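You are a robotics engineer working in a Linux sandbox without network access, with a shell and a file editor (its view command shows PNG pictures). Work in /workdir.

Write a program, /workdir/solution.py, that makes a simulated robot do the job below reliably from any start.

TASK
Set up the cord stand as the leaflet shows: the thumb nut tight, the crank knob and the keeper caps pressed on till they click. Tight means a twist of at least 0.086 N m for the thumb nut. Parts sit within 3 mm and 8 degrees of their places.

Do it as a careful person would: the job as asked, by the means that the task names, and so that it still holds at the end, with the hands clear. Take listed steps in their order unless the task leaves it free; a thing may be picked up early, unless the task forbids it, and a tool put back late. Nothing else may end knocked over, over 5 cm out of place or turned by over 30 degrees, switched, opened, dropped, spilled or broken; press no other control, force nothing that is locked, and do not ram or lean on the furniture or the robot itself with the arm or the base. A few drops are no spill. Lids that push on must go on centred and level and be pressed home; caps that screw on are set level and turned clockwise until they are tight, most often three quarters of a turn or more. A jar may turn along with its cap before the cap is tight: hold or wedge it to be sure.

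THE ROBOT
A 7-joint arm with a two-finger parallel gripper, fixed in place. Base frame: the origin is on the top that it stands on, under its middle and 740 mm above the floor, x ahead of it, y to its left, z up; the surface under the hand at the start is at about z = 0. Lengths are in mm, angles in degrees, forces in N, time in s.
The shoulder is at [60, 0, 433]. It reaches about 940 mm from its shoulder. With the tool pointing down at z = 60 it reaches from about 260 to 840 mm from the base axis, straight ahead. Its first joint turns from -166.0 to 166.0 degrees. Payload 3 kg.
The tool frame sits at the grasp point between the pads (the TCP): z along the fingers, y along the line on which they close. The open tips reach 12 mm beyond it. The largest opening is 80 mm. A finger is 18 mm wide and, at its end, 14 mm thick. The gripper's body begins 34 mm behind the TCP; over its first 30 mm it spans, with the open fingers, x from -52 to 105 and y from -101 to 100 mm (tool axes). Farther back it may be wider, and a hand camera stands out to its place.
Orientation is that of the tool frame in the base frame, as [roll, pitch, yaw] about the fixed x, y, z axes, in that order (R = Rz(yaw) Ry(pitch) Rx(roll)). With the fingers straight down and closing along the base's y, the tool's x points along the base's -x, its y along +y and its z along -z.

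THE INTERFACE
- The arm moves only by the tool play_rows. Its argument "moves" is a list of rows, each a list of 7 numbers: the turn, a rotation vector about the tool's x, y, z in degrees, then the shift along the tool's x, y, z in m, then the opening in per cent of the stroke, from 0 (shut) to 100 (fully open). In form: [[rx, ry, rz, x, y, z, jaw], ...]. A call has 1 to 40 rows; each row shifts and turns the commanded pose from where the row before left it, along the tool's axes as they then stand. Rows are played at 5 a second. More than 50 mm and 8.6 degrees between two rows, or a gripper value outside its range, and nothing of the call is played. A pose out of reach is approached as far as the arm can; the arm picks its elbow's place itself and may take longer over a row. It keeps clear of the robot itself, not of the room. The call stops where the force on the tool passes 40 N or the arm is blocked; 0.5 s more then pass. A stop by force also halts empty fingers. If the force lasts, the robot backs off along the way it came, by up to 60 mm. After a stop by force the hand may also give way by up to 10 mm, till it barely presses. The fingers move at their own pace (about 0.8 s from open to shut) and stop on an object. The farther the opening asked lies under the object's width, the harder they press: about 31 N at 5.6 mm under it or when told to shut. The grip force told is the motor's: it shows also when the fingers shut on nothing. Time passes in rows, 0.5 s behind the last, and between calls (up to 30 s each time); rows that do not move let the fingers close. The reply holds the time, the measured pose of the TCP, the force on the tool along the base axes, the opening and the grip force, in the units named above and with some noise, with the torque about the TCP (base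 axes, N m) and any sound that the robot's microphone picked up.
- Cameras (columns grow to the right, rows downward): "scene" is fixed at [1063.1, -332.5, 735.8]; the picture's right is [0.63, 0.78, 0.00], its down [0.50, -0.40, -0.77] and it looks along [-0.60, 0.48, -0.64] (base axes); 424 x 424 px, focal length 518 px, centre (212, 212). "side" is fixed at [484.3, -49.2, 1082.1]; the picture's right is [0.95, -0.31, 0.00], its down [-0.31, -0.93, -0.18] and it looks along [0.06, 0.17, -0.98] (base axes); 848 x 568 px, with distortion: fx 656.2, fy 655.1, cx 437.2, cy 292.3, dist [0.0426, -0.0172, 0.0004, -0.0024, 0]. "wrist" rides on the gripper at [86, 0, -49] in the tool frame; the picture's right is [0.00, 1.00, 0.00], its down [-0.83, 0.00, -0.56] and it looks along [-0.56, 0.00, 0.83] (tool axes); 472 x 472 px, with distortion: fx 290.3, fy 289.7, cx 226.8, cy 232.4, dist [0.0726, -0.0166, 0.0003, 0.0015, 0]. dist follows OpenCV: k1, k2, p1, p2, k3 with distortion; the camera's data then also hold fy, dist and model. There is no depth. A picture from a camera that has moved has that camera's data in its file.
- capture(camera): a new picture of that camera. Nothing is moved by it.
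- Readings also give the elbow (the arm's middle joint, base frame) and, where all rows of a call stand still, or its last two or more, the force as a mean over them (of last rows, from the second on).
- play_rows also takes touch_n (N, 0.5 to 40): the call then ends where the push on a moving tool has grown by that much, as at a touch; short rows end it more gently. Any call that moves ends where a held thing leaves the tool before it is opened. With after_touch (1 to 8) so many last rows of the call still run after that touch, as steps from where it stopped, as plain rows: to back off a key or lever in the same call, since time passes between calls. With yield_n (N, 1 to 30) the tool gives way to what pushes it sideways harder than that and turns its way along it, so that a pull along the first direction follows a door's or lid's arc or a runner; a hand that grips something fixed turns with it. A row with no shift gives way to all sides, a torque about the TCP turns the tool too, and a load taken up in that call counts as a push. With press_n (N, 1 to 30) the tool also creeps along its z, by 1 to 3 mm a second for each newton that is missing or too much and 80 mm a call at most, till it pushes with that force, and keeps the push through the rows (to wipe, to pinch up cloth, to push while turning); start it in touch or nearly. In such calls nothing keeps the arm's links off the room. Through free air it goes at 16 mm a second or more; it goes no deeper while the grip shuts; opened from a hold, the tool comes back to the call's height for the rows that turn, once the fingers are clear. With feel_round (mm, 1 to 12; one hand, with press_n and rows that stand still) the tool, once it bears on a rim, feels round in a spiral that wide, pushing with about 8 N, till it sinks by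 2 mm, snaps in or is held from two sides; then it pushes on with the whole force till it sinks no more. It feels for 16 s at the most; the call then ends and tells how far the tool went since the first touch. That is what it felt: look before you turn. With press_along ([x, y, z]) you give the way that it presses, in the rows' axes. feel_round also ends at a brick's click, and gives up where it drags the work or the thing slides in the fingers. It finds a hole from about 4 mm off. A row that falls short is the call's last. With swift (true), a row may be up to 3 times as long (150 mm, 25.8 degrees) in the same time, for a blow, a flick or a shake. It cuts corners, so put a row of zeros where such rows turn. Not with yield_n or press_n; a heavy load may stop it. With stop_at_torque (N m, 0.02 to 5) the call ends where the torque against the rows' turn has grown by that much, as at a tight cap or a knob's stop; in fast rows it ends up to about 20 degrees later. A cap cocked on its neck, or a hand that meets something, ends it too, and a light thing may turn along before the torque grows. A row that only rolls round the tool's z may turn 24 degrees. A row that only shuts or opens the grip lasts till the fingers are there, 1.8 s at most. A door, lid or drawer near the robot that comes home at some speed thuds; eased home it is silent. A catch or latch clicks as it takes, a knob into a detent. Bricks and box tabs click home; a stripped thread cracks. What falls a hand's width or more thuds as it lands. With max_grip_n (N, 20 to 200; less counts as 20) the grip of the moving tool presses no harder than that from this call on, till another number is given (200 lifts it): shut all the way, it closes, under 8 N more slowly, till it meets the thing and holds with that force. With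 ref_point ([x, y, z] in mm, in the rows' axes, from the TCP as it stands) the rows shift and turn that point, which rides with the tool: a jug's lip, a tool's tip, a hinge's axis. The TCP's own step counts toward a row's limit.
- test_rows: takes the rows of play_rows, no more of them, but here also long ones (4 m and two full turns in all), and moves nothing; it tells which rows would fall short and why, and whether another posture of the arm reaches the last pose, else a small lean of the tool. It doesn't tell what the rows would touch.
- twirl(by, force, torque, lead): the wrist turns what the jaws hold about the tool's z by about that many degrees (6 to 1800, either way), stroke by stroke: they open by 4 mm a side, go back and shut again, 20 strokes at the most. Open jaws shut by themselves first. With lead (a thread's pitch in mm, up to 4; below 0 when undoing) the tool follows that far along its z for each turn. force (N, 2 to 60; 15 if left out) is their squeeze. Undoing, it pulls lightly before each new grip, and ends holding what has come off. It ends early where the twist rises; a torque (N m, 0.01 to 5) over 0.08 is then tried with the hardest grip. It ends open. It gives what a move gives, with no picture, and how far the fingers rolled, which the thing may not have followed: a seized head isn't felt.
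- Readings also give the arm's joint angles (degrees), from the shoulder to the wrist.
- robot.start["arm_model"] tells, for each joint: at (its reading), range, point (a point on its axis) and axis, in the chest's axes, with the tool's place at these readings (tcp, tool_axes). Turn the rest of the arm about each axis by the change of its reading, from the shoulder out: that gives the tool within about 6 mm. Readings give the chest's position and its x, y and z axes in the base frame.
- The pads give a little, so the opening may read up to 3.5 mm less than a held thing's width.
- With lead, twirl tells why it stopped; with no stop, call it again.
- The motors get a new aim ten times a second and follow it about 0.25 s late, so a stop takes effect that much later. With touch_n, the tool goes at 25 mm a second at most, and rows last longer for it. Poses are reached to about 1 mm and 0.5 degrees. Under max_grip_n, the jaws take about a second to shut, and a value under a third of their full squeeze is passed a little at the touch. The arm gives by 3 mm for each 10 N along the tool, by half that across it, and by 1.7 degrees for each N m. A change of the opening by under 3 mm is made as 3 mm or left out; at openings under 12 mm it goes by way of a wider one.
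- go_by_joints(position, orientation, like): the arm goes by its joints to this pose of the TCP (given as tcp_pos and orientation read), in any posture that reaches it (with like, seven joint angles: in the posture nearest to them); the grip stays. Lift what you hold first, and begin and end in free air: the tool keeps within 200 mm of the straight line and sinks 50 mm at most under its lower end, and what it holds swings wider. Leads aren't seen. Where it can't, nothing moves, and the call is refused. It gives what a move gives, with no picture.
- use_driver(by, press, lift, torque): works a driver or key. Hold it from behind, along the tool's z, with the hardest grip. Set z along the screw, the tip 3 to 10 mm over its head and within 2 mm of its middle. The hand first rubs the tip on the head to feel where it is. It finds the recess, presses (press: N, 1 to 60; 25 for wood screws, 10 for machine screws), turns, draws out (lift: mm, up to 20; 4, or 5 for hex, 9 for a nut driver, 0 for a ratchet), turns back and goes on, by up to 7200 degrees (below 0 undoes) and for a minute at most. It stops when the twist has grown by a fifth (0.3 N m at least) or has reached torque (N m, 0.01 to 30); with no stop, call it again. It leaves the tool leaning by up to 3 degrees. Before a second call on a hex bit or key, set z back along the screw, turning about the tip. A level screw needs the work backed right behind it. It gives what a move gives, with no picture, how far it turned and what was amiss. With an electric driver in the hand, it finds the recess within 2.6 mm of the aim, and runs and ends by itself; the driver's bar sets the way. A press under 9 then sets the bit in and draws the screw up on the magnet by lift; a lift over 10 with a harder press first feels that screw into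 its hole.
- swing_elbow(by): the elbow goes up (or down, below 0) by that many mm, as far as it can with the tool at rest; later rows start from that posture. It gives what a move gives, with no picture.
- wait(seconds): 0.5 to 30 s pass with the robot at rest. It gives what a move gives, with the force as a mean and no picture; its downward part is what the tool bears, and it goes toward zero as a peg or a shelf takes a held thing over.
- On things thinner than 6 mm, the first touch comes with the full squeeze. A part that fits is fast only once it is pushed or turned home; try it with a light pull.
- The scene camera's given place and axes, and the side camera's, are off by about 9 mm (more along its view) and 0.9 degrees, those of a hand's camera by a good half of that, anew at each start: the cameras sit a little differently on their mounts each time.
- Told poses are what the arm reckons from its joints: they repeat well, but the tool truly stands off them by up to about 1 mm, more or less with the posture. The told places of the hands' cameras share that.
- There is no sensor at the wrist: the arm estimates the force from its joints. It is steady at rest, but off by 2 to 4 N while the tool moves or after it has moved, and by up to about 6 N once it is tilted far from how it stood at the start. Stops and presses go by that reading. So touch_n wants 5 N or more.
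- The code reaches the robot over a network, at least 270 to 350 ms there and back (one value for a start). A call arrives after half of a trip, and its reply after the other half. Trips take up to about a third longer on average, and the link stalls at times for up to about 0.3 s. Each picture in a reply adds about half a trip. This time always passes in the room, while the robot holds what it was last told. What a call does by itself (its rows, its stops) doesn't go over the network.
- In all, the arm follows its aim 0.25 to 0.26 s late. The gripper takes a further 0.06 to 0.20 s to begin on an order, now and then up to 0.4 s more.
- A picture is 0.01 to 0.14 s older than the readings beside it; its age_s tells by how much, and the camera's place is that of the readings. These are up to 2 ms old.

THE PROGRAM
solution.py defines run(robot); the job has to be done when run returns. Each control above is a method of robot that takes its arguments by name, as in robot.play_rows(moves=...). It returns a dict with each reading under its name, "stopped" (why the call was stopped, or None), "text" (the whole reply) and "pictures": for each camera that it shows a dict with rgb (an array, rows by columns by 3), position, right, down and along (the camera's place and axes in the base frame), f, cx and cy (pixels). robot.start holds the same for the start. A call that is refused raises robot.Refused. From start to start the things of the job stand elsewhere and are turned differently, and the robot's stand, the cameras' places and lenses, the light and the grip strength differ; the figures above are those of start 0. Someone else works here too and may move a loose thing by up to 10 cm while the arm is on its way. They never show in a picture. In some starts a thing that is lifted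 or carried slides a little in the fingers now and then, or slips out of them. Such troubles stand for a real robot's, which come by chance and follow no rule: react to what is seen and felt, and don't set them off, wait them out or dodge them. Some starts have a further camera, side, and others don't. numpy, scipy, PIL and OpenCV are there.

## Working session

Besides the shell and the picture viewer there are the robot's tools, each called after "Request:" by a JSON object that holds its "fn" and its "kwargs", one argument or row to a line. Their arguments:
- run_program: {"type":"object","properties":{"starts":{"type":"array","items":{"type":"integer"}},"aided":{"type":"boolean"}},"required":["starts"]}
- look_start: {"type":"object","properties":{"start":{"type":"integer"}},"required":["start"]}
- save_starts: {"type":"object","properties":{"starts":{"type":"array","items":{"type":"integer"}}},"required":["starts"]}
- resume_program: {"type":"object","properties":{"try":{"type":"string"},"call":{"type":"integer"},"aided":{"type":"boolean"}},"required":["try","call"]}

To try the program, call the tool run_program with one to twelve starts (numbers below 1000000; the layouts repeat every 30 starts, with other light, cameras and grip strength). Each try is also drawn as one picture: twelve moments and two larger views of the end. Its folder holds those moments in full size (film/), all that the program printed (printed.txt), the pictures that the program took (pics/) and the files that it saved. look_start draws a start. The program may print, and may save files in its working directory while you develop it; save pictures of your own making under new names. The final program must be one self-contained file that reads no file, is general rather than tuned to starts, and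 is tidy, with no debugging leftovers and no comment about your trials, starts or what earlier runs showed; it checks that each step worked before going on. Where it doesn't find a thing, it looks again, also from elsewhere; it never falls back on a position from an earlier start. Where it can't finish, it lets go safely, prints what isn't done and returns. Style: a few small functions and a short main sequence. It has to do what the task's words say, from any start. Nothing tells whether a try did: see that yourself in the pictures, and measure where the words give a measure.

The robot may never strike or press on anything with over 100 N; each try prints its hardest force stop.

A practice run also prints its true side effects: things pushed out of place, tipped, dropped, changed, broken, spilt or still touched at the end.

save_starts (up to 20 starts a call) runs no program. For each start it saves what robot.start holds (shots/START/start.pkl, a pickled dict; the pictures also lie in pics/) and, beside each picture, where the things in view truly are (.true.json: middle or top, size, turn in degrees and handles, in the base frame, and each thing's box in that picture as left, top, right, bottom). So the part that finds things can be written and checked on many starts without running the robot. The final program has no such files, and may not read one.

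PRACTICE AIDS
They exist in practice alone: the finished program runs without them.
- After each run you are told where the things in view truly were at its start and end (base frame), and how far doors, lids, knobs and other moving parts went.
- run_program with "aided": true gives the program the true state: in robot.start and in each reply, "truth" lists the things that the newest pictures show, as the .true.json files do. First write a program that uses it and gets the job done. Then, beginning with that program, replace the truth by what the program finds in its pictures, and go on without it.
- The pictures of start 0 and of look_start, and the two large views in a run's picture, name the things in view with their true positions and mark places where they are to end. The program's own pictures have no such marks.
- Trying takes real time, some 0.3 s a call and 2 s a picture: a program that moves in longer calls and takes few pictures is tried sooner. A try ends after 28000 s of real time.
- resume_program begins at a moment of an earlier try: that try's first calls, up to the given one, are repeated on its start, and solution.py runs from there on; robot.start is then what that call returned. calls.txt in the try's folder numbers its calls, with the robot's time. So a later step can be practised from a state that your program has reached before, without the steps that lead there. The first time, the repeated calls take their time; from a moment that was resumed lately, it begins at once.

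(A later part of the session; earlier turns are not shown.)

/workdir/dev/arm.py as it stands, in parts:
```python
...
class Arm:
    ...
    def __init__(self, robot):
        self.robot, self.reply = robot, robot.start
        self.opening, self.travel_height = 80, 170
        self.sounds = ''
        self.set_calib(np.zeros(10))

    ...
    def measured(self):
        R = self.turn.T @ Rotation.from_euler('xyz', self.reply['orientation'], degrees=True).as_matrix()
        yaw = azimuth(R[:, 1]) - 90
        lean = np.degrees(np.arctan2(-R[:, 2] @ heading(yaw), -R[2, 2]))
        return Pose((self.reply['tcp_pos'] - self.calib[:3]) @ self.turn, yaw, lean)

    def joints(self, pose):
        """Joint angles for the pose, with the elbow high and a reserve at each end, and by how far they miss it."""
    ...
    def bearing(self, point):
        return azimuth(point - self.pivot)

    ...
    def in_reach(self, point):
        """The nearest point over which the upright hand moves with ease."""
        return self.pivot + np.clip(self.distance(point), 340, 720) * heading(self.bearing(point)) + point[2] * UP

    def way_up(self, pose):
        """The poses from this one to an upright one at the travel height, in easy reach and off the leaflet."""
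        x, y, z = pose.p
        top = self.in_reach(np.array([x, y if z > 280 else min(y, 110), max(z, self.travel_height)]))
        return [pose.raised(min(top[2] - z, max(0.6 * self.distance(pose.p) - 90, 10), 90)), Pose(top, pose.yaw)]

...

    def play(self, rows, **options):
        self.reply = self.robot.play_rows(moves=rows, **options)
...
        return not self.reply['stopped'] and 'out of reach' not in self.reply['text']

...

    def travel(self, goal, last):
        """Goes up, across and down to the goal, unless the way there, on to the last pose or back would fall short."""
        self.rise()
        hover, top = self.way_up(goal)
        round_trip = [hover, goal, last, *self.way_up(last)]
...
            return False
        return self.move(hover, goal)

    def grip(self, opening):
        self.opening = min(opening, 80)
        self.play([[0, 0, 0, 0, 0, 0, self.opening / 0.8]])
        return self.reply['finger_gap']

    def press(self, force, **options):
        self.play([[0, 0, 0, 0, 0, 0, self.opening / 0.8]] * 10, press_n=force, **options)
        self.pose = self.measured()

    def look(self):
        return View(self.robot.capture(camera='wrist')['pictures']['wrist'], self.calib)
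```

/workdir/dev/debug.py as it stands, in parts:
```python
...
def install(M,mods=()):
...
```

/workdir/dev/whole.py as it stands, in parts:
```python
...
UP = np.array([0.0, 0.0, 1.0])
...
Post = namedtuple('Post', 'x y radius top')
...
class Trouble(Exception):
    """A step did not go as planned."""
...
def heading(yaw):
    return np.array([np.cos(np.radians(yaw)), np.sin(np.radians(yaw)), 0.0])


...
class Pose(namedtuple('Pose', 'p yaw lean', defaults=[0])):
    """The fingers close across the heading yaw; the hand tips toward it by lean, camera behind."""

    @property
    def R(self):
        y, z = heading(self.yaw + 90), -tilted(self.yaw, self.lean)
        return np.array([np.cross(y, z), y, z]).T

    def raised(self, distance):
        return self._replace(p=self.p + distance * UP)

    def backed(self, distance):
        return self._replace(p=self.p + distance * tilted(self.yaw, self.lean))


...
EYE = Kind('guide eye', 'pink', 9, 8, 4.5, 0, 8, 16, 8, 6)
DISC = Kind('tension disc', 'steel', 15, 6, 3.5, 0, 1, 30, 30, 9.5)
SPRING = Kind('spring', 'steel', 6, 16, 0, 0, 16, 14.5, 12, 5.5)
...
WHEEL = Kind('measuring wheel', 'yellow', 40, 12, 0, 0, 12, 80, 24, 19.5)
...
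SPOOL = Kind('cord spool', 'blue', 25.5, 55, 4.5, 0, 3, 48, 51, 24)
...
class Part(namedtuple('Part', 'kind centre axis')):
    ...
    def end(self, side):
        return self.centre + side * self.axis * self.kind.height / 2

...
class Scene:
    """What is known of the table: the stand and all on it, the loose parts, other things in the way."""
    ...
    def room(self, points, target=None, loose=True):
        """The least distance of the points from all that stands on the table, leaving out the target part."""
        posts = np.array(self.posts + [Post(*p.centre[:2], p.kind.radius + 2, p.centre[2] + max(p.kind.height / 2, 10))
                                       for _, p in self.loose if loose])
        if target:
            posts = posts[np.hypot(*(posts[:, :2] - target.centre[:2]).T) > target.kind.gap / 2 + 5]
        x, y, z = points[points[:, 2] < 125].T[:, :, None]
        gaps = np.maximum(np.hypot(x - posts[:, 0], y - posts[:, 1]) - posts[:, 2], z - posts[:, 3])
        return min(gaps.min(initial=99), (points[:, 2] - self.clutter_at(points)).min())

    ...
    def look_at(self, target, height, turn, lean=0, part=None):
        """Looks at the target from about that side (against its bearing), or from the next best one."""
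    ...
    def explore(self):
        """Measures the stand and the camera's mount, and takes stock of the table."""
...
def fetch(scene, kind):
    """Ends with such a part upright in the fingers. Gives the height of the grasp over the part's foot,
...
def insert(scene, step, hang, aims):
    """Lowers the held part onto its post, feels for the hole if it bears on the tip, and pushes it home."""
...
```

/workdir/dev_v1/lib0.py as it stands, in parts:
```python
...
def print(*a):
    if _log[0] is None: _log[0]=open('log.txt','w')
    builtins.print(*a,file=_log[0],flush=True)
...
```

View /tmp/h.png

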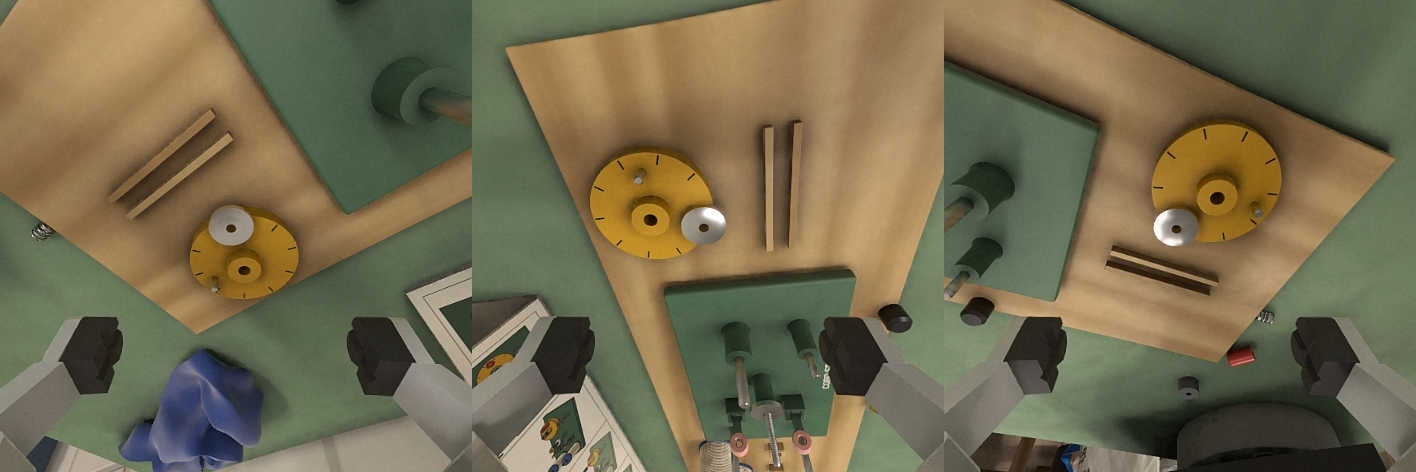

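```bash
cd /workdir/dev; python3 - <<'E'
s=open('arm.py').read()
a=s.index('    def play(self'); b=s.index('    def travel(self')
s=s[:a]+'''    def row(self, *turn):
        return [*turn, 0, 0, 0, 0, 0, 0][:6] + [self.opening / 0.8]

    def call(self, control, **arguments):
        """Runs a control, keeps what was heard and where a held part was lost; tells whether it ran to its end."""
        self.reply = control(**arguments)
        self.sounds += str(self.reply.get('heard', ''))
        if 'left the tool' in self.reply['text']:
            self.lost_at = self.measured().p
        return not self.reply['stopped'] and 'out of reach' not in self.reply['text']

    def play(self, rows, **options):
        return self.call(self.robot.play_rows, moves=rows, **options)

    def move(self, *poses, step=30, **options):
        """Moves straight through the poses; tells whether it got to the last one."""
        rows = self.rows(poses, step)
        played = all(self.play(rows[first:first + 40], **options) for first in range(0, len(rows), 40))
        arrived = np.linalg.norm(self.measured().p - poses[-1].p) < 2.5
        self.pose = poses[-1] if played and arrived else self.measured()
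        return arrived

    def rise(self):
        for _ in range(3):
            if self.move(*self.way_up(self.pose)) or self.pose.p[2] > self.travel_height - 15:
                return
            self.move(self.pose._replace(p=self.pose.p + 10 * (UP + heading(self.bearing(self.pose.p)))))
        raise Trouble('the arm does not get up')

    def swing(self, pose):
        """Goes to the pose by the joints. If the wrist is at the end of its range, tipping the hand frees it."""
        turns = Rotation.from_matrix(self.turn @ pose.R).as_euler('xyz', degrees=True)
        for tip in (6, 0), (-6, 6), (-6, -6), (6, -6), (0, 6):
            try:
                done = self.call(self.robot.go_by_joints, position=(self.turn @ pose.p + self.calib[:3]).tolist(),
                                 orientation=turns.tolist(), like=self.joints(pose)[0].tolist())
                self.pose = pose if done else self.measured()
                return done
            except self.robot.Refused:
                self.play([self.row(*tip)] * 2)
        self.pose = self.measured()
        return False

    def cross(self, top):
        """Goes to an upright pose at the travel height, in legs that are too short to swing wide."""
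        for point in np.linspace(self.pose.p, top.p, int(np.linalg.norm(top.p - self.pose.p) / 260) + 2)[1:]:
            pose = Pose(self.in_reach(point), top.yaw + self.bearing(point) - self.bearing(top.p))
            if not (self.swing(pose) or 'left the tool' in self.reply['text'] and self.swing(pose)):
                raise Trouble('the arm found no way')

'''+s[b:]
s=s.replace('''        round_trip = [hover, goal, last, *self.way_up(last)]
        if not self.cross(top) or self.robot.test_rows(moves=self.rows(round_trip, 50)).get('would fall short'):
            return False
        return self.move(hover, goal)
''','''        self.cross(top)
        round_trip = self.rows([hover, goal, last, *self.way_up(last)], 50)
        return 'would fall short' not in self.robot.test_rows(moves=round_trip[:40]) and self.move(hover, goal)
''')
s=s.replace("self.play([[0, 0, 0, 0, 0, 0, self.opening / 0.8]])","self.play([self.row()])")
s=s.replace("self.play([[0, 0, 0, 0, 0, 0, self.opening / 0.8]] * 10, press_n=force, **options)","self.play([self.row()] * 10, press_n=force, press_along=(-UP @ self.pose.R).tolist(), **options)")
s=s.replace("        self.sounds = ''\n","        self.sounds, self.lost_at = '', None\n")
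open('arm.py','w').write(s)

s=open('vis.py').read()
s=s.replace("3.5, 0, 1, 30, 30, 9.5)","3.5, 0, 1, 30, 30, 11)")
s=s.replace('''    @property
    def tilt(self):''','''    def posts(self):
        """The room that the part takes up, however it is turned."""
        (x, y, z), k = self.centre, self.kind
        if k is WHEEL:
            return [Post(x, y, k.radius, z + 3), Post(x, y, k.gap / 2, z + 18)]
        return [Post(x, y, max(k.radius, k.height / 2) + 2, z + max(k.height / 2, 10))]

    @property
    def tilt(self):''')
open('vis.py','w').write(s)

s=open('scene.py').read()
s=s.replace('''        posts = np.array(self.posts + [Post(*p.centre[:2], p.kind.radius + 2, p.centre[2] + max(p.kind.height / 2, 10))
                                       for _, p in self.loose if loose])
''','''        posts = np.array(self.posts + [post for _, part in self.loose if loose for post in part.posts()])
''')
open('scene.py','w').write(s)
E
python3 mk.py dev; cat > /workdir/solution.py <<'E'
import sys,pickle
sys.path.insert(0,'/workdir/dev')
import whole,debug
from whole import *
def exp(robot):
    scene=Scene(robot); scene.explore(); arm=scene.arm; out=[]
    rng=np.random.default_rng(int(abs(robot.start['tcp_pos'][0])*10))
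    for kind,spot,lean in (EYE,(-120,-230),0),(EYE,(-150,-90+rng.uniform(-20,90)),0),(SPOOL,(40,-230),40),(SPOOL,(-200,0),25),(WHEEL,(130,10),0):
        try:
            whole.fetch(scene,kind)
            arm.rise(); top=Pose(np.array([*spot,arm.travel_height+0.]),arm.bearing(np.array([*spot,0]))+rng.uniform(-60,150)); arm.cross(top); arm.move(top._replace(lean=lean))
            arm.grip(80); scene.held=None; arm.travel_height=170; robot.wait(seconds=2)
            scene.look()
            T=[t for t in robot.truth if t['name']==kind.name]; loc=lambda p:(np.array(p)-arm.calib[:3])@arm.turn
            c=min([loc(t['centre']) for t in T],key=lambda c:np.linalg.norm(c[:2]-spot))
            vs=[scene.look_at(c,120+c[2],t) for t in (-75,45,165)]
            out.append((kind.name,c,[v.picture for v in vs],robot.truth))
            scene.loose=[s for s in scene.loose if s[1].kind is not kind or np.linalg.norm(s[1].centre-c)>60]
        except Trouble as e: print(kind.name,e)
    pickle.dump(dict(calib=arm.calib,balance=scene.balance,drops=out),open('drops.pkl','wb'))
whole.run=exp
run=debug.install(whole)
E
```

```text
(no output)
```

Request:
{"fn": "run_program", "kwargs": {
  "starts": [1,4,13],
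  "aided": true
}}

```text
start 1: the program ran to its end; ended at 505 s after 307 calls; force stops 0; side effects: none; picture: runs/022_start1/film.png
truly, at the start (base frame, mm): cord spool middle [402.0, -171.0, 37.0], turned 98.0 degrees; guide eye middle [270.0, -195.0, 33.0], turned 0.0 degrees; tension disc middle [265.0, -633.0, 19.0], turned -90.0 degrees; cord spool middle [380.0, -248.0, 37.0], turned 14.0 degrees; guide eye middle [270.0, -265.0, 33.0], turned 0.0 degrees; tension disc middle [265.0, -688.0, 19.0], turned -90.0 degrees; tension spring middle [147.0, -807.0, 8.0], turned 52.0 degrees; measuring wheel middle [350.0, -663.0, 21.0], turned -90.0 degrees; pinch roller middle [218.0, -692.0, 16.0], turned -75.0 degrees; thumb nut middle [104.0, -432.0, 7.0], turned 114.0 degrees; crank knob middle [177.0, -714.0, 17.0], turned 13.0 degrees; keeper cap middle [61.0, -215.0, 8.0], turned -52.0 degrees; keeper cap middle [281.0, -157.0, 17.0], turned -109.0 degrees; keeper cap middle [53.0, -466.0, 8.0], turned 77.0 degrees; cord stand leaflet middle [552.0, -407.0, 133.0], turned -89.0 degrees; green handle middle [485.0, -40.0, 30.0], turned -90.0 degrees
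truly, at the end (base frame, mm): cord spool middle [292.0, -187.0, 41.0], turned 60.0 degrees; guide eye middle [55.0, -335.0, 24.0], turned -51.0 degrees; tension disc middle [265.0, -633.0, 19.0], turned -90.0 degrees; cord spool middle [-19.0, -574.0, 26.0], turned 137.0 degrees; guide eye middle [243.0, -305.0, 33.0], turned 130.0 degrees; tension disc middle [265.0, -688.0, 19.0], turned -90.0 degrees; tension spring middle [147.0, -807.0, 8.0], turned 52.0 degrees; measuring wheel middle [330.0, -717.0, 21.0], turned -90.0 degrees; pinch roller middle [218.0, -692.0, 16.0], turned -75.0 degrees; thumb nut middle [104.0, -432.0, 7.0], turned 114.0 degrees; crank knob middle [177.0, -712.0, 17.0], turned 86.0 degrees; keeper cap middle [61.0, -215.0, 8.0], turned -52.0 degrees; keeper cap middle [281.0, -157.0, 17.0], turned -109.0 degrees; keeper cap middle [53.0, -466.0, 8.0], turned 77.0 degrees; cord stand base middle [285.0, -455.0, 51.0], turned -90.0 degrees; cord stand parts board middle [285.0, -455.0, 10.0], turned -90.0 degrees
measuring wheel the measuring wheel is no longer there

start 4: the program ran to its end; ended at 508 s after 329 calls; force stops 0; side effects: none; picture: runs/022_start4/film.png
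truly, at the start (base frame, mm): cord spool middle [722.0, 298.0, 37.0], turned -7.0 degrees; guide eye middle [689.0, 379.0, 33.0], turned -45.0 degrees; tension disc middle [376.0, 72.0, 19.0], turned -135.0 degrees; cord spool middle [580.0, 85.0, 37.0], turned 133.0 degrees; guide eye middle [640.0, 329.0, 33.0], turned -45.0 degrees; tension disc middle [337.0, 33.0, 19.0], turned -135.0 degrees; tension spring middle [291.0, 105.0, 17.0], turned 165.0 degrees; measuring wheel middle [435.0, -42.0, 21.0], turned 120.0 degrees; pinch roller middle [230.0, -41.0, 7.0], turned -6.0 degrees; thumb nut middle [395.0, 324.0, 7.0], turned 39.0 degrees; crank knob middle [242.0, 34.0, 17.0], turned -171.0 degrees; keeper cap middle [552.0, 547.0, 8.0], turned 96.0 degrees; keeper cap middle [508.0, 517.0, 8.0], turned 87.0 degrees; keeper cap middle [291.0, 161.0, 8.0], turned -54.0 degrees; cord stand leaflet middle [674.0, -68.0, 133.0], turned -133.0 degrees; blue cloth middle [394.0, -287.0, 22.0], its own corners [[397.0, -321.0, 9.0], [298.0, -390.0, 10.0], [393.0, -363.0, 25.0], [396.0, -176.0, 1.0]], 21% lying open
truly, at the end (base frame, mm): cord spool middle [273.0, 237.0, 26.0], turned -32.0 degrees; guide eye middle [437.0, 432.0, 24.0], turned -98.0 degrees; tension disc middle [376.0, 72.0, 19.0], turned -135.0 degrees; cord spool middle [626.0, 278.0, 45.0], turned 115.0 degrees; guide eye middle [602.0, 309.0, 33.0], turned -127.0 degrees; tension disc middle [337.0, 33.0, 19.0], turned -135.0 degrees; tension spring middle [291.0, 105.0, 17.0], turned 165.0 degrees; measuring wheel middle [432.0, 82.0, 36.0], turned -129.0 degrees; pinch roller middle [230.0, -41.0, 7.0], turned -6.0 degrees; thumb nut middle [395.0, 324.0, 7.0], turned 39.0 degrees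; crank knob middle [242.0, 32.0, 17.0], turned -91.0 degrees; keeper cap middle [552.0, 547.0, 8.0], turned 96.0 degrees; keeper cap middle [508.0, 517.0, 8.0], turned 87.0 degrees; keeper cap middle [291.0, 161.0, 8.0], turned -54.0 degrees; cord stand base middle [516.0, 184.0, 51.0], turned -135.0 degrees; cord stand parts board middle [516.0, 184.0, 10.0], turned -135.0 degrees

start 13: the program ran to its end; ended at 510 s after 320 calls; force stops 1, the hardest at 40 N; side effects: none; picture: runs/022_start13/film.png
truly, at the start (base frame, mm): cord spool middle [373.0, 140.0, 37.0], turned -22.0 degrees; guide eye middle [329.0, 53.0, 33.0], turned 45.0 degrees; tension disc middle [635.0, -260.0, 19.0], turned -45.0 degrees; cord spool middle [429.0, 60.0, 37.0], turned 130.0 degrees; guide eye middle [378.0, 3.0, 33.0], turned 45.0 degrees; tension disc middle [674.0, -299.0, 19.0], turned -45.0 degrees; tension spring middle [713.0, -428.0, 8.0], turned 132.0 degrees; measuring wheel middle [740.0, -215.0, 21.0], turned -48.0 degrees; pinch roller middle [507.0, -432.0, 7.0], turned 107.0 degrees; thumb nut middle [455.0, -196.0, 16.0], turned 146.0 degrees; crank knob middle [697.0, -354.0, 17.0], turned 122.0 degrees; keeper cap middle [291.0, 19.0, 17.0], turned 8.0 degrees; keeper cap middle [262.0, 68.0, 8.0], turned 164.0 degrees; keeper cap middle [369.0, -192.0, 8.0], turned 2.0 degrees; cord stand leaflet middle [691.0, 106.0, 133.0], turned -43.0 degrees; green handle middle [371.0, 315.0, 30.0], turned -45.0 degrees
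truly, at the end (base frame, mm): cord spool middle [258.0, -378.0, 26.0], turned 35.0 degrees; guide eye middle [448.0, -391.0, 7.0], turned 44.0 degrees; tension disc middle [635.0, -260.0, 19.0], turned -45.0 degrees; cord spool middle [355.0, 53.0, 43.0], turned 70.0 degrees; guide eye middle [378.0, -3.0, 36.0], turned 45.0 degrees; tension disc middle [674.0, -299.0, 19.0], turned -45.0 degrees; tension spring middle [713.0, -428.0, 8.0], turned 132.0 degrees; measuring wheel middle [740.0, -215.0, 21.0], turned -48.0 degrees; pinch roller middle [507.0, -432.0, 7.0], turned 107.0 degrees; thumb nut middle [455.0, -196.0, 16.0], turned 146.0 degrees; crank knob middle [697.0, -352.0, 17.0], turned 93.0 degrees; keeper cap middle [291.0, 19.0, 17.0], turned 8.0 degrees; keeper cap middle [262.0, 68.0, 8.0], turned 164.0 degrees; keeper cap middle [369.0, -192.0, 8.0], turned 2.0 degrees; cord stand base middle [523.0, -120.0, 51.0], turned -45.0 degrees; cord stand parts board middle [523.0, -120.0, 10.0], turned -45.0 degrees
guide eye the hand has no room or does not reach there
measuring wheel the measuring wheel is not in the fingers
```

```bash
cd /workdir/dev; wc -l *.py; cat base.py
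```

```text
   245 act.py
   171 arm.py
   245 base.py
   325 base_old.py
    37 collect.py
     8 data.py
    80 debug.py
    44 fit0.py
    70 lib0.py
    19 m1.py
    15 m2.py
    36 m3.py
    11 mk.py
    16 mont.py
    14 near.py
    22 ortho.py
   160 scene.py
    26 spy.py
    12 t1.py
    11 t_board.py
    40 t_fit.py
    23 t_hyp.py
    31 t_probe.py
    22 t_sight.py
    17 t_slide.py
    27 truth.py
   238 vis.py
   180 vis_old.py
  1059 whole.py
  3204 total
"""Sets up the cord stand in the order of its leaflet.

Lengths are in mm and angles in degrees. Once the stand is found, all places are in its frame:
the origin is on the table under its middle, x runs along the board, y toward the leaflet.
"""
import heapq
from collections import namedtuple

import cv2
import numpy as np
from scipy.optimize import least_squares
from scipy.spatial.transform import Rotation

UP = np.array([0.0, 0.0, 1.0])
BOARD = (305, 120, 9)   # half length, half width, top
PLATE = (132, 75, 21)

# What stands on the plate and the board, as upright cylinders.
Post = namedtuple('Post', 'x y radius top')
STUD, AXLE, ROLLER_PIN = Post(2, 0, 3, 93), Post(80, 20, 4, 84), Post(80, -34, 3, 67)
SPINDLES = [Post(-98, 38, 4, 91), Post(-98, -38, 4, 91)]
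SOCKETS = [Post(-40, 30, 14, 37), Post(-40, -30, 14, 37)]
PEDESTALS = [post._replace(radius=11, top=49) for post in (STUD, AXLE, ROLLER_PIN)]
EYE_HOLDERS = [Post(-260, -15, 14, 56), Post(-190, -15, 14, 56)]   # with what they hold
DISC_RAILS = [Post(178, -20, 17, 22), Post(233, -20, 17, 22)]


class Trouble(Exception):
    """A step did not go as planned."""


# ---------------------------------------------------------------- geometry

def unit(v):
    return np.asarray(v, float) / (np.linalg.norm(v) + 1e-12)


def heading(yaw):
    return np.array([np.cos(np.radians(yaw)), np.sin(np.radians(yaw)), 0.0])


def azimuth(v):
    return np.degrees(np.arctan2(v[1], v[0]))


def wrap(angle, low=-180):
    return (angle - low) % 360 + low


def spin(yaw):
    return np.array([heading(yaw), heading(yaw + 90), UP]).T


def rotation(vector):
    return cv2.Rodrigues(np.asarray(vector, float))[0]


def tilted(yaw, tilt):
    """The upright direction, tipped toward the heading yaw."""
    return heading(yaw) * np.sin(np.radians(tilt)) + UP * np.cos(np.radians(tilt))


class Pose(namedtuple('Pose', 'p yaw lean', defaults=[0])):
    """The fingers close across the heading yaw; the hand tips toward it by lean, camera behind."""

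    @property
    def R(self):
        y, z = heading(self.yaw + 90), -tilted(self.yaw, self.lean)
        return np.array([np.cross(y, z), y, z]).T

    def raised(self, distance):
        return self._replace(p=self.p + distance * UP)

    def backed(self, distance):
        return self._replace(p=self.p + distance * tilted(self.yaw, self.lean))


# ---------------------------------------------------------------- pictures

class View:
    """A picture with its camera. calib: the stand's x, y, z, yaw and six errors of the camera mount."""

    def __init__(self, picture, calib):
        self.picture = picture
        self.log = np.log(cv2.GaussianBlur(picture['rgb'].astype(np.float32), (0, 0), 0.7) + 4)
        self.focal = np.array([picture['f'], picture.get('fy', picture['f'])])
        self.middle = np.array([picture['cx'], picture['cy']])
        self.dist = np.array(picture.get('dist', np.zeros(5)), float)
        self.place(calib)

    def place(self, calib):
        told = np.array([self.picture[k] for k in ('right', 'down', 'along')], float).T
        turn = spin(-calib[3])
        self.R = turn @ told @ rotation(np.radians(calib[7:]))
        self.p = turn @ (self.picture['position'] + told @ calib[4:7] - calib[:3])
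        return self

    def project(self, points):
        d = (points - self.p) @ self.R
        depth = np.maximum(d[..., 2], 1)
        x, y = d[..., 0] / depth, d[..., 1] / depth
        k1, k2, p1, p2, _ = self.dist
        r2 = np.minimum(x * x + y * y, 2.5)
        gain = 1 + k1 * r2 + k2 * r2 * r2
        bent = [x * gain + 2 * p1 * x * y + p2 * (r2 + 2 * x * x), y * gain + p1 * (r2 + 2 * y * y) + 2 * p2 * x * y]
        return np.stack(bent, -1) * self.focal + self.middle

    def hit(self, pixels, z):
        """Where the rays through the pixels meet the height z."""
        flat = (np.asarray(pixels, float) - self.middle) / self.focal
        xy = cv2.undistortPoints(flat.reshape(-1, 1, 2), np.eye(3), self.dist).reshape(-1, 2)
        rays = np.c_[xy, np.ones(len(xy))] @ self.R.T
        return (self.p + rays * (z - self.p[2]) / np.minimum(rays[:, 2:], -0.01)).reshape(*flat.shape[:-1], 3)

    def shows(self, pixels, margin=4):
        """Whether the pixels lie in the picture and clear of the open fingers."""
        u, v = pixels[..., 0], pixels[..., 1]
        rows, cols = self.log.shape[:2]
        inside = (u > margin) & (u < cols - margin) & (v > margin) & (v < rows - margin)
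        fingers = (v > 300 - margin) & (abs(u - 229) > 108 - margin) & ('dist' in self.picture)
        return inside & ~fingers

    def at(self, points, image=None):
        return sample(self.log if image is None else image, self.project(points))


def sample(image, pixels):
    q = np.atleast_2d(pixels[..., 0]).astype(np.float32), np.atleast_2d(pixels[..., 1]).astype(np.float32)
    values = cv2.remap(image, *q, cv2.INTER_LINEAR, borderMode=cv2.BORDER_REPLICATE)
    return values.reshape(pixels.shape[:-1] + image.shape[2:])


def grid(xs, ys, z):
    x, y = np.meshgrid(xs, ys)
    return np.dstack([x, y, np.full(x.shape, float(z))])


def line(a, b, n):
    """Edge samples, each a point and the edge's direction."""
    a, b = np.array(a, float), np.array(b, float)
    return np.c_[a + (b - a) * (np.arange(n)[:, None] + 0.5) / n, np.tile(unit(b - a), (n, 1))]


def rectangle(x, y, hx, hy, z, n):
    corners = [(x - hx, y - hy, z), (x + hx, y - hy, z), (x + hx, y + hy, z), (x - hx, y + hy, z)]
    return [line(corners[i - 1], corners[i], n) for i in range(4)]


def circle(centre, axis, radius, n):
    a = unit(np.cross(axis, [0.31, 0.83, 0.46]))
    b, angles = np.cross(axis, a), np.arange(n)[:, None] * 2 * np.pi / n
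    return np.hstack([centre + radius * (a * np.cos(angles) + b * np.sin(angles)), b * np.cos(angles) - a * np.sin(angles)])


def flanks(foot, top, radius, eye, n):
    """The two straight outlines of a cylinder, seen from eye."""
    axis = unit(np.subtract(top, foot))
    toward = eye - foot - axis * np.dot(eye - foot, axis)
    c = min(radius / np.linalg.norm(toward), 1)
    offsets = [radius * (unit(toward) * c + side * np.cross(axis, unit(toward)) * np.sqrt(1 - c * c)) for side in (1, -1)]
    return [line(foot + o, top + o, n) for o in offsets]


def snap(view, edges, reach, strength):
    """The strongest edge in the picture near each sample: its pixel, its normal, whether there is one."""
    at = view.project(edges[:, :3])
    along = view.project(edges[:, :3] + 0.1 * edges[:, 3:]) - at
    along /= np.linalg.norm(along, axis=1)[:, None] + 1e-9
    normal = np.c_[-along[:, 1], along[:, 0]]
    steps = np.arange(-reach - 1, reach + 1.01, 0.5)
    across = at[:, None] + normal[:, None] * steps[:, None]
    profile = sum(sample(view.log, across + k * along[:, None]) for k in (-1.5, 0, 1.5)) / 3
    slope = strength(profile)
    best = np.argmax(slope[:, 1:-1], 1) + 1
    a, b, c = (slope[np.arange(len(best)), best + k] for k in (-1, 0, 1))
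    shift = steps[best + 1] + 0.25 * (a - c) / np.minimum(a - 2 * b + c, -1e-6)
    return at + normal * shift[:, None], normal, (b >= a) & (b >= c) & (b > 0.05) & view.shows(at)


def any_edge(profile):
    """The strength of an edge, with changes of hue counting more than those of light."""
    colour = np.exp(profile)
    change = (colour[:, 2:] - colour[:, :-2]) / colour.mean(1, keepdims=True)
    grey = change.mean(2, keepdims=True)
    return np.linalg.norm(np.concatenate([grey, 2.5 * (change - grey)], 2), axis=2)


def wood_edge(profile):
    return abs((profile[:, 2:] - profile[:, :-2]) @ [1, -1, 0])


# ---------------------------------------------------------------- the stand

def find_board(view):
    """The board's rough place in the base frame, as (match, x, y, yaw); the yaw may be half a turn off."""
    xs, ys = np.arange(-600, 1000, 6), np.arange(-1000, 1000, 6)
    pixels = view.project(grid(xs, ys, BOARD[2]))
    colour, seen = sample(view.log, pixels), view.shows(pixels)
    warmth = np.clip(colour[..., 0] - colour[..., 1], -0.3, 0.3) * seen
    best = (0, 0, 0, 0)
    for yaw in range(0, 180, 3):
        x, y, _ = np.moveaxis(abs(grid(*[np.arange(-390, 391, 6)] * 2, 0) @ spin(yaw)), -1, 0)
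        wood = (x < BOARD[0]) & (y < BOARD[1]) & ~((x < PLATE[0]) & (y < PLATE[1]))
        green = (x < BOARD[0] + 35) & (y < BOARD[1] + 35) & ~wood
        match = cv2.filter2D(warmth, -1, np.float32(wood / wood.sum() - green / green.sum()), borderType=0)
        row, col = np.unravel_index(np.argmax(match), match.shape)
        best = max(best, (match[row, col], xs[col], ys[row], yaw))
    return best


def stand_edges(eye, fine):
    """The edges of the bare stand that show as outlines from eye."""
    edges = rectangle(0, 0, PLATE[0] - 0.2, PLATE[1] - 0.2, PLATE[2], 30) + rectangle(0, 0, *BOARD[:2], BOARD[2] - 1, 30)
    edges = [e for e in edges if np.cross(e[0, 3:], eye - e[0, :3])[2] > 10]
    if fine:
        for x, y, radius, top in [STUD, AXLE, ROLLER_PIN] + SPINDLES:
            tip = np.array([x, y, top], float)
            edges += flanks(tip - 14 * UP, tip - 2 * UP, radius, eye, 8) + [circle(tip, UP, radius - 1, 10)]
        for x, y, _, _ in SOCKETS:
            edges += rectangle(x, y, 9.85, 9.85, 37, 5) + rectangle(x, y, 4.35, 4.35, 37, 3)
    return np.vstack(edges)


def fit_stand(views, calib, reaches):
    """Refines the calibration on the stand's edges; also gives the share of them that were found."""
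    spread = np.array([50, 50, 0.02, 5, 6, 6, 6, 0.6, 0.6, 0.6])
    for reach in reaches:
        edges = [stand_edges(v.place(calib).p, reach < 6) for v in views]
        found = [snap(v, e, reach, any_edge if reach < 6 else wood_edge) for v, e in zip(views, edges)]

        def misses(c):
            return np.concatenate([((v.place(c).project(e[:, :3]) - at) * normal).sum(1)[ok]
                                   for v, e, (at, normal, ok) in zip(views, edges, found)]
                                  + [(c - np.r_[calib[:2], 0, calib[3], np.zeros(6)]) / spread])
        fit = least_squares(misses, calib, loss='cauchy', f_scale=reach / 4, max_nfev=8)
        calib = fit.x
    shown = sum(v.shows(v.place(calib).project(e[:, :3])).sum() for v, e in zip(views, edges))
    return calib, (abs(fit.fun) < 1).sum() / max(shown, 100)


def lettering(views):
    """How much more white lettering lies on the plate's front strip than on its back strip."""
    strip = grid(np.arange(-30, 50), np.arange(-66, -53), PLATE[2])
    return sum(np.sign(side[0]) * v.at(strip * side)[..., 0].std()
               for v in views for side in ([1, 1, 1], [-1, -1, 1]))
```

```bash
cd /workdir/dev; cat arm.py
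```

```text
from base import *

# ---------------------------------------------------------------- the arm

CAMERA, SIGHT = np.array([86, 0, -49]), np.array([-0.56, 0, 0.83])   # in the tool frame
LEANS = range(-35, 51, 5)   # the hand's body stays off the table at these
JOINT_RESERVE = np.array([[4, 4, 4, 39, 55, 4, 6], [-4, -4, -4, -2, -55, -4, -6]])


def hand_points(opening):
    """Points on the outside of the fingers, the gripper's body, the camera and the wrist."""
    def box(xs, ys, zs):
        return np.stack(np.meshgrid(xs, np.r_[ys, -np.array(ys)], zs), -1).reshape(-1, 3)
    across = np.arange(3, 105, 6.5)
    return np.vstack([box(np.linspace(-9, 9, 5), opening / 2 + np.array([0, 7, 14]), [12, 6, 0, -6]),
                      box([-11, 0, 11], opening / 2 + np.array([0, 8, 16, 24]), [-14, -24]),
                      box(np.linspace(-32, 32, 11), across, [-34]), box([-32, 32], across, [-50, -70, -90]),
                      box(np.linspace(-53, 106, 25), across[:8], [-44]), box([-53, 106], across[:8], [-60, -75, -90]),
                      box([-60, 0, 60], [20, 60], [-130, -170, -210, -250])])


def viewpoint(target, yaw, lean, height):
    """The pose with the fingers at this height from which the wrist camera looks straight at the target."""
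    R = Pose(target, yaw, lean).R
    eye, sight = R @ CAMERA, R @ SIGHT
    return Pose(target - eye + sight * (height + eye[2] - target[2]) / sight[2], yaw, lean)


class Arm:
    """Moves the hand in the stand's frame and keeps track of the commanded pose."""

    def __init__(self, robot):
        self.robot, self.reply = robot, robot.start
        self.opening, self.travel_height = 80, 170
        self.sounds, self.lost_at = '', None
        self.set_calib(np.zeros(10))

    def set_calib(self, calib):
        self.calib, self.turn = np.array(calib, float), spin(calib[3])
        self.pivot = ([60, 0, 0] - self.calib[:3]) @ self.turn
        self.pose = self.measured()

    def measured(self):
        R = self.turn.T @ Rotation.from_euler('xyz', self.reply['orientation'], degrees=True).as_matrix()
        yaw = azimuth(R[:, 1]) - 90
        lean = np.degrees(np.arctan2(-R[:, 2] @ heading(yaw), -R[2, 2]))
        return Pose((self.reply['tcp_pos'] - self.calib[:3]) @ self.turn, yaw, lean)

    def joints(self, pose):
        """Joint angles for the pose, with the elbow high and a reserve at each end, and by how far they miss it."""
        model = self.robot.start['arm_model']
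        chain = list(zip(np.array(model['point']), np.radians(model['axis']), model['at']))
        now = model['tcp'] + 200 * np.vstack([np.zeros(3), model['tool_axes']])
        goal = (pose.p + 200 * np.vstack([np.zeros(3), pose.R.T])) @ self.turn.T + self.calib[:3] - self.reply['chest position']

        def misses(angles):
            points = now
            for (point, axis, at), angle in zip(chain[::-1], angles[::-1]):
                points = (points - point) @ rotation(axis * (angle - at)).T + point
            return np.r_[(points - goal).ravel(), angles[2] / 100]
        bearing = self.bearing(pose.p)
        low, high = np.array(model['range']).T + JOINT_RESERVE
        guess = [wrap(bearing + self.calib[3]), 20, 5, 130, 0, 40, wrap(bearing - pose.yaw, -225)]
        fit = least_squares(misses, np.clip(guess, low + 1, high - 1), bounds=(low, high), max_nfev=30, ftol=1e-3)
        return fit.x, np.linalg.norm(fit.fun[:-1]) / 2

    def bearing(self, point):
        return azimuth(point - self.pivot)

    def distance(self, points):
        return np.linalg.norm((points - self.pivot)[..., :2], axis=-1)

    def in_reach(self, point):
        """The nearest point over which the upright hand moves with ease."""
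        return self.pivot + np.clip(self.distance(point), 340, 720) * heading(self.bearing(point)) + point[2] * UP

    def way_up(self, pose):
        """The poses from this one to an upright one at the travel height, in easy reach and off the leaflet."""
        x, y, z = pose.p
        top = self.in_reach(np.array([x, y if z > 280 else min(y, 110), max(z, self.travel_height)]))
        return [pose.raised(min(top[2] - z, max(0.6 * self.distance(pose.p) - 90, 10), 90)), Pose(top, pose.yaw)]

    def strain(self, pose):
        """What it costs the arm to get to the pose: a hand near its own base, a swung elbow, a wound or bent wrist."""
        near = self.distance(pose.p + hand_points(40) @ pose.R.T).min()
        if near < 85 or abs(wrap(self.bearing(pose.p) - pose.yaw + 45)) > 155:
            return np.inf
        q, miss = self.joints(pose)
        excess = np.maximum([150 - near, abs(q[2]) - 15, abs(q[6] + 45) - 110, -q[5]], 0)
        return 4 * miss + excess @ [0.5, 0.5, 0.125, 0.5] if miss < 25 else np.inf

    def rows(self, poses, step):
        rows, last = [], self.pose
        for pose in poses:
            turn = Rotation.from_matrix(last.R.T @ pose.R).as_rotvec()
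            n = int(np.ceil(max(np.linalg.norm(pose.p - last.p) / step, np.degrees(np.linalg.norm(turn)) / 8)))
            for i in range(n):
                shift = (pose.p - last.p) @ last.R @ rotation(turn * i / n) / n
                rows.append([*np.degrees(turn / n).tolist(), *(shift / 1000).tolist(), self.opening / 0.8])
            last = pose
        return rows

    def row(self, *turn):
        return [*turn, 0, 0, 0, 0, 0, 0][:6] + [self.opening / 0.8]

    def call(self, control, **arguments):
        """Runs a control, keeps what was heard and where a held part was lost; tells whether it ran to its end."""
        self.reply = control(**arguments)
        self.sounds += str(self.reply.get('heard', ''))
        if 'left the tool' in self.reply['text']:
            self.lost_at = self.measured().p
        return not self.reply['stopped'] and 'out of reach' not in self.reply['text']

    def play(self, rows, **options):
        return self.call(self.robot.play_rows, moves=rows, **options)

    def move(self, *poses, step=30, **options):
        """Moves straight through the poses; tells whether it got to the last one."""
        rows = self.rows(poses, step)
        played = all(self.play(rows[first:first + 40], **options) for first in range(0, len(rows), 40))
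        arrived = np.linalg.norm(self.measured().p - poses[-1].p) < 2.5
        self.pose = poses[-1] if played and arrived else self.measured()
        return arrived

    def rise(self):
        for _ in range(3):
            if self.move(*self.way_up(self.pose)) or self.pose.p[2] > self.travel_height - 15:
                return
            self.move(self.pose._replace(p=self.pose.p + 10 * (UP + heading(self.bearing(self.pose.p)))))
        raise Trouble('the arm does not get up')

    def swing(self, pose):
        """Goes to the pose by the joints. If the wrist is at the end of its range, tipping the hand frees it."""
        turns = Rotation.from_matrix(self.turn @ pose.R).as_euler('xyz', degrees=True)
        for tip in (6, 0), (-6, 6), (-6, -6), (6, -6), (0, 6):
            try:
                done = self.call(self.robot.go_by_joints, position=(self.turn @ pose.p + self.calib[:3]).tolist(),
                                 orientation=turns.tolist(), like=self.joints(pose)[0].tolist())
                self.pose = pose if done else self.measured()
                return done
            except self.robot.Refused:
                self.play([self.row(*tip)] * 2)
        self.pose = self.measured()
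        return False

    def cross(self, top):
        """Goes to an upright pose at the travel height, in legs that are too short to swing wide."""
        for point in np.linspace(self.pose.p, top.p, int(np.linalg.norm(top.p - self.pose.p) / 260) + 2)[1:]:
            pose = Pose(self.in_reach(point), top.yaw + self.bearing(point) - self.bearing(top.p))
            if not (self.swing(pose) or 'left the tool' in self.reply['text'] and self.swing(pose)):
                raise Trouble('the arm found no way')

    def travel(self, goal, last):
        """Goes up, across and down to the goal, unless the way there, on to the last pose or back would fall short."""
        self.rise()
        hover, top = self.way_up(goal)
        self.cross(top)
        round_trip = self.rows([hover, goal, last, *self.way_up(last)], 50)
        return 'would fall short' not in self.robot.test_rows(moves=round_trip[:40]) and self.move(hover, goal)

    def grip(self, opening):
        self.opening = min(opening, 80)
        self.play([self.row()])
        return self.reply['finger_gap']

    def press(self, force, **options):
        self.play([self.row()] * 10, press_n=force, press_along=(-UP @ self.pose.R).tolist(), **options)
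        self.pose = self.measured()

    def look(self):
        return View(self.robot.capture(camera='wrist')['pictures']['wrist'], self.calib)
```

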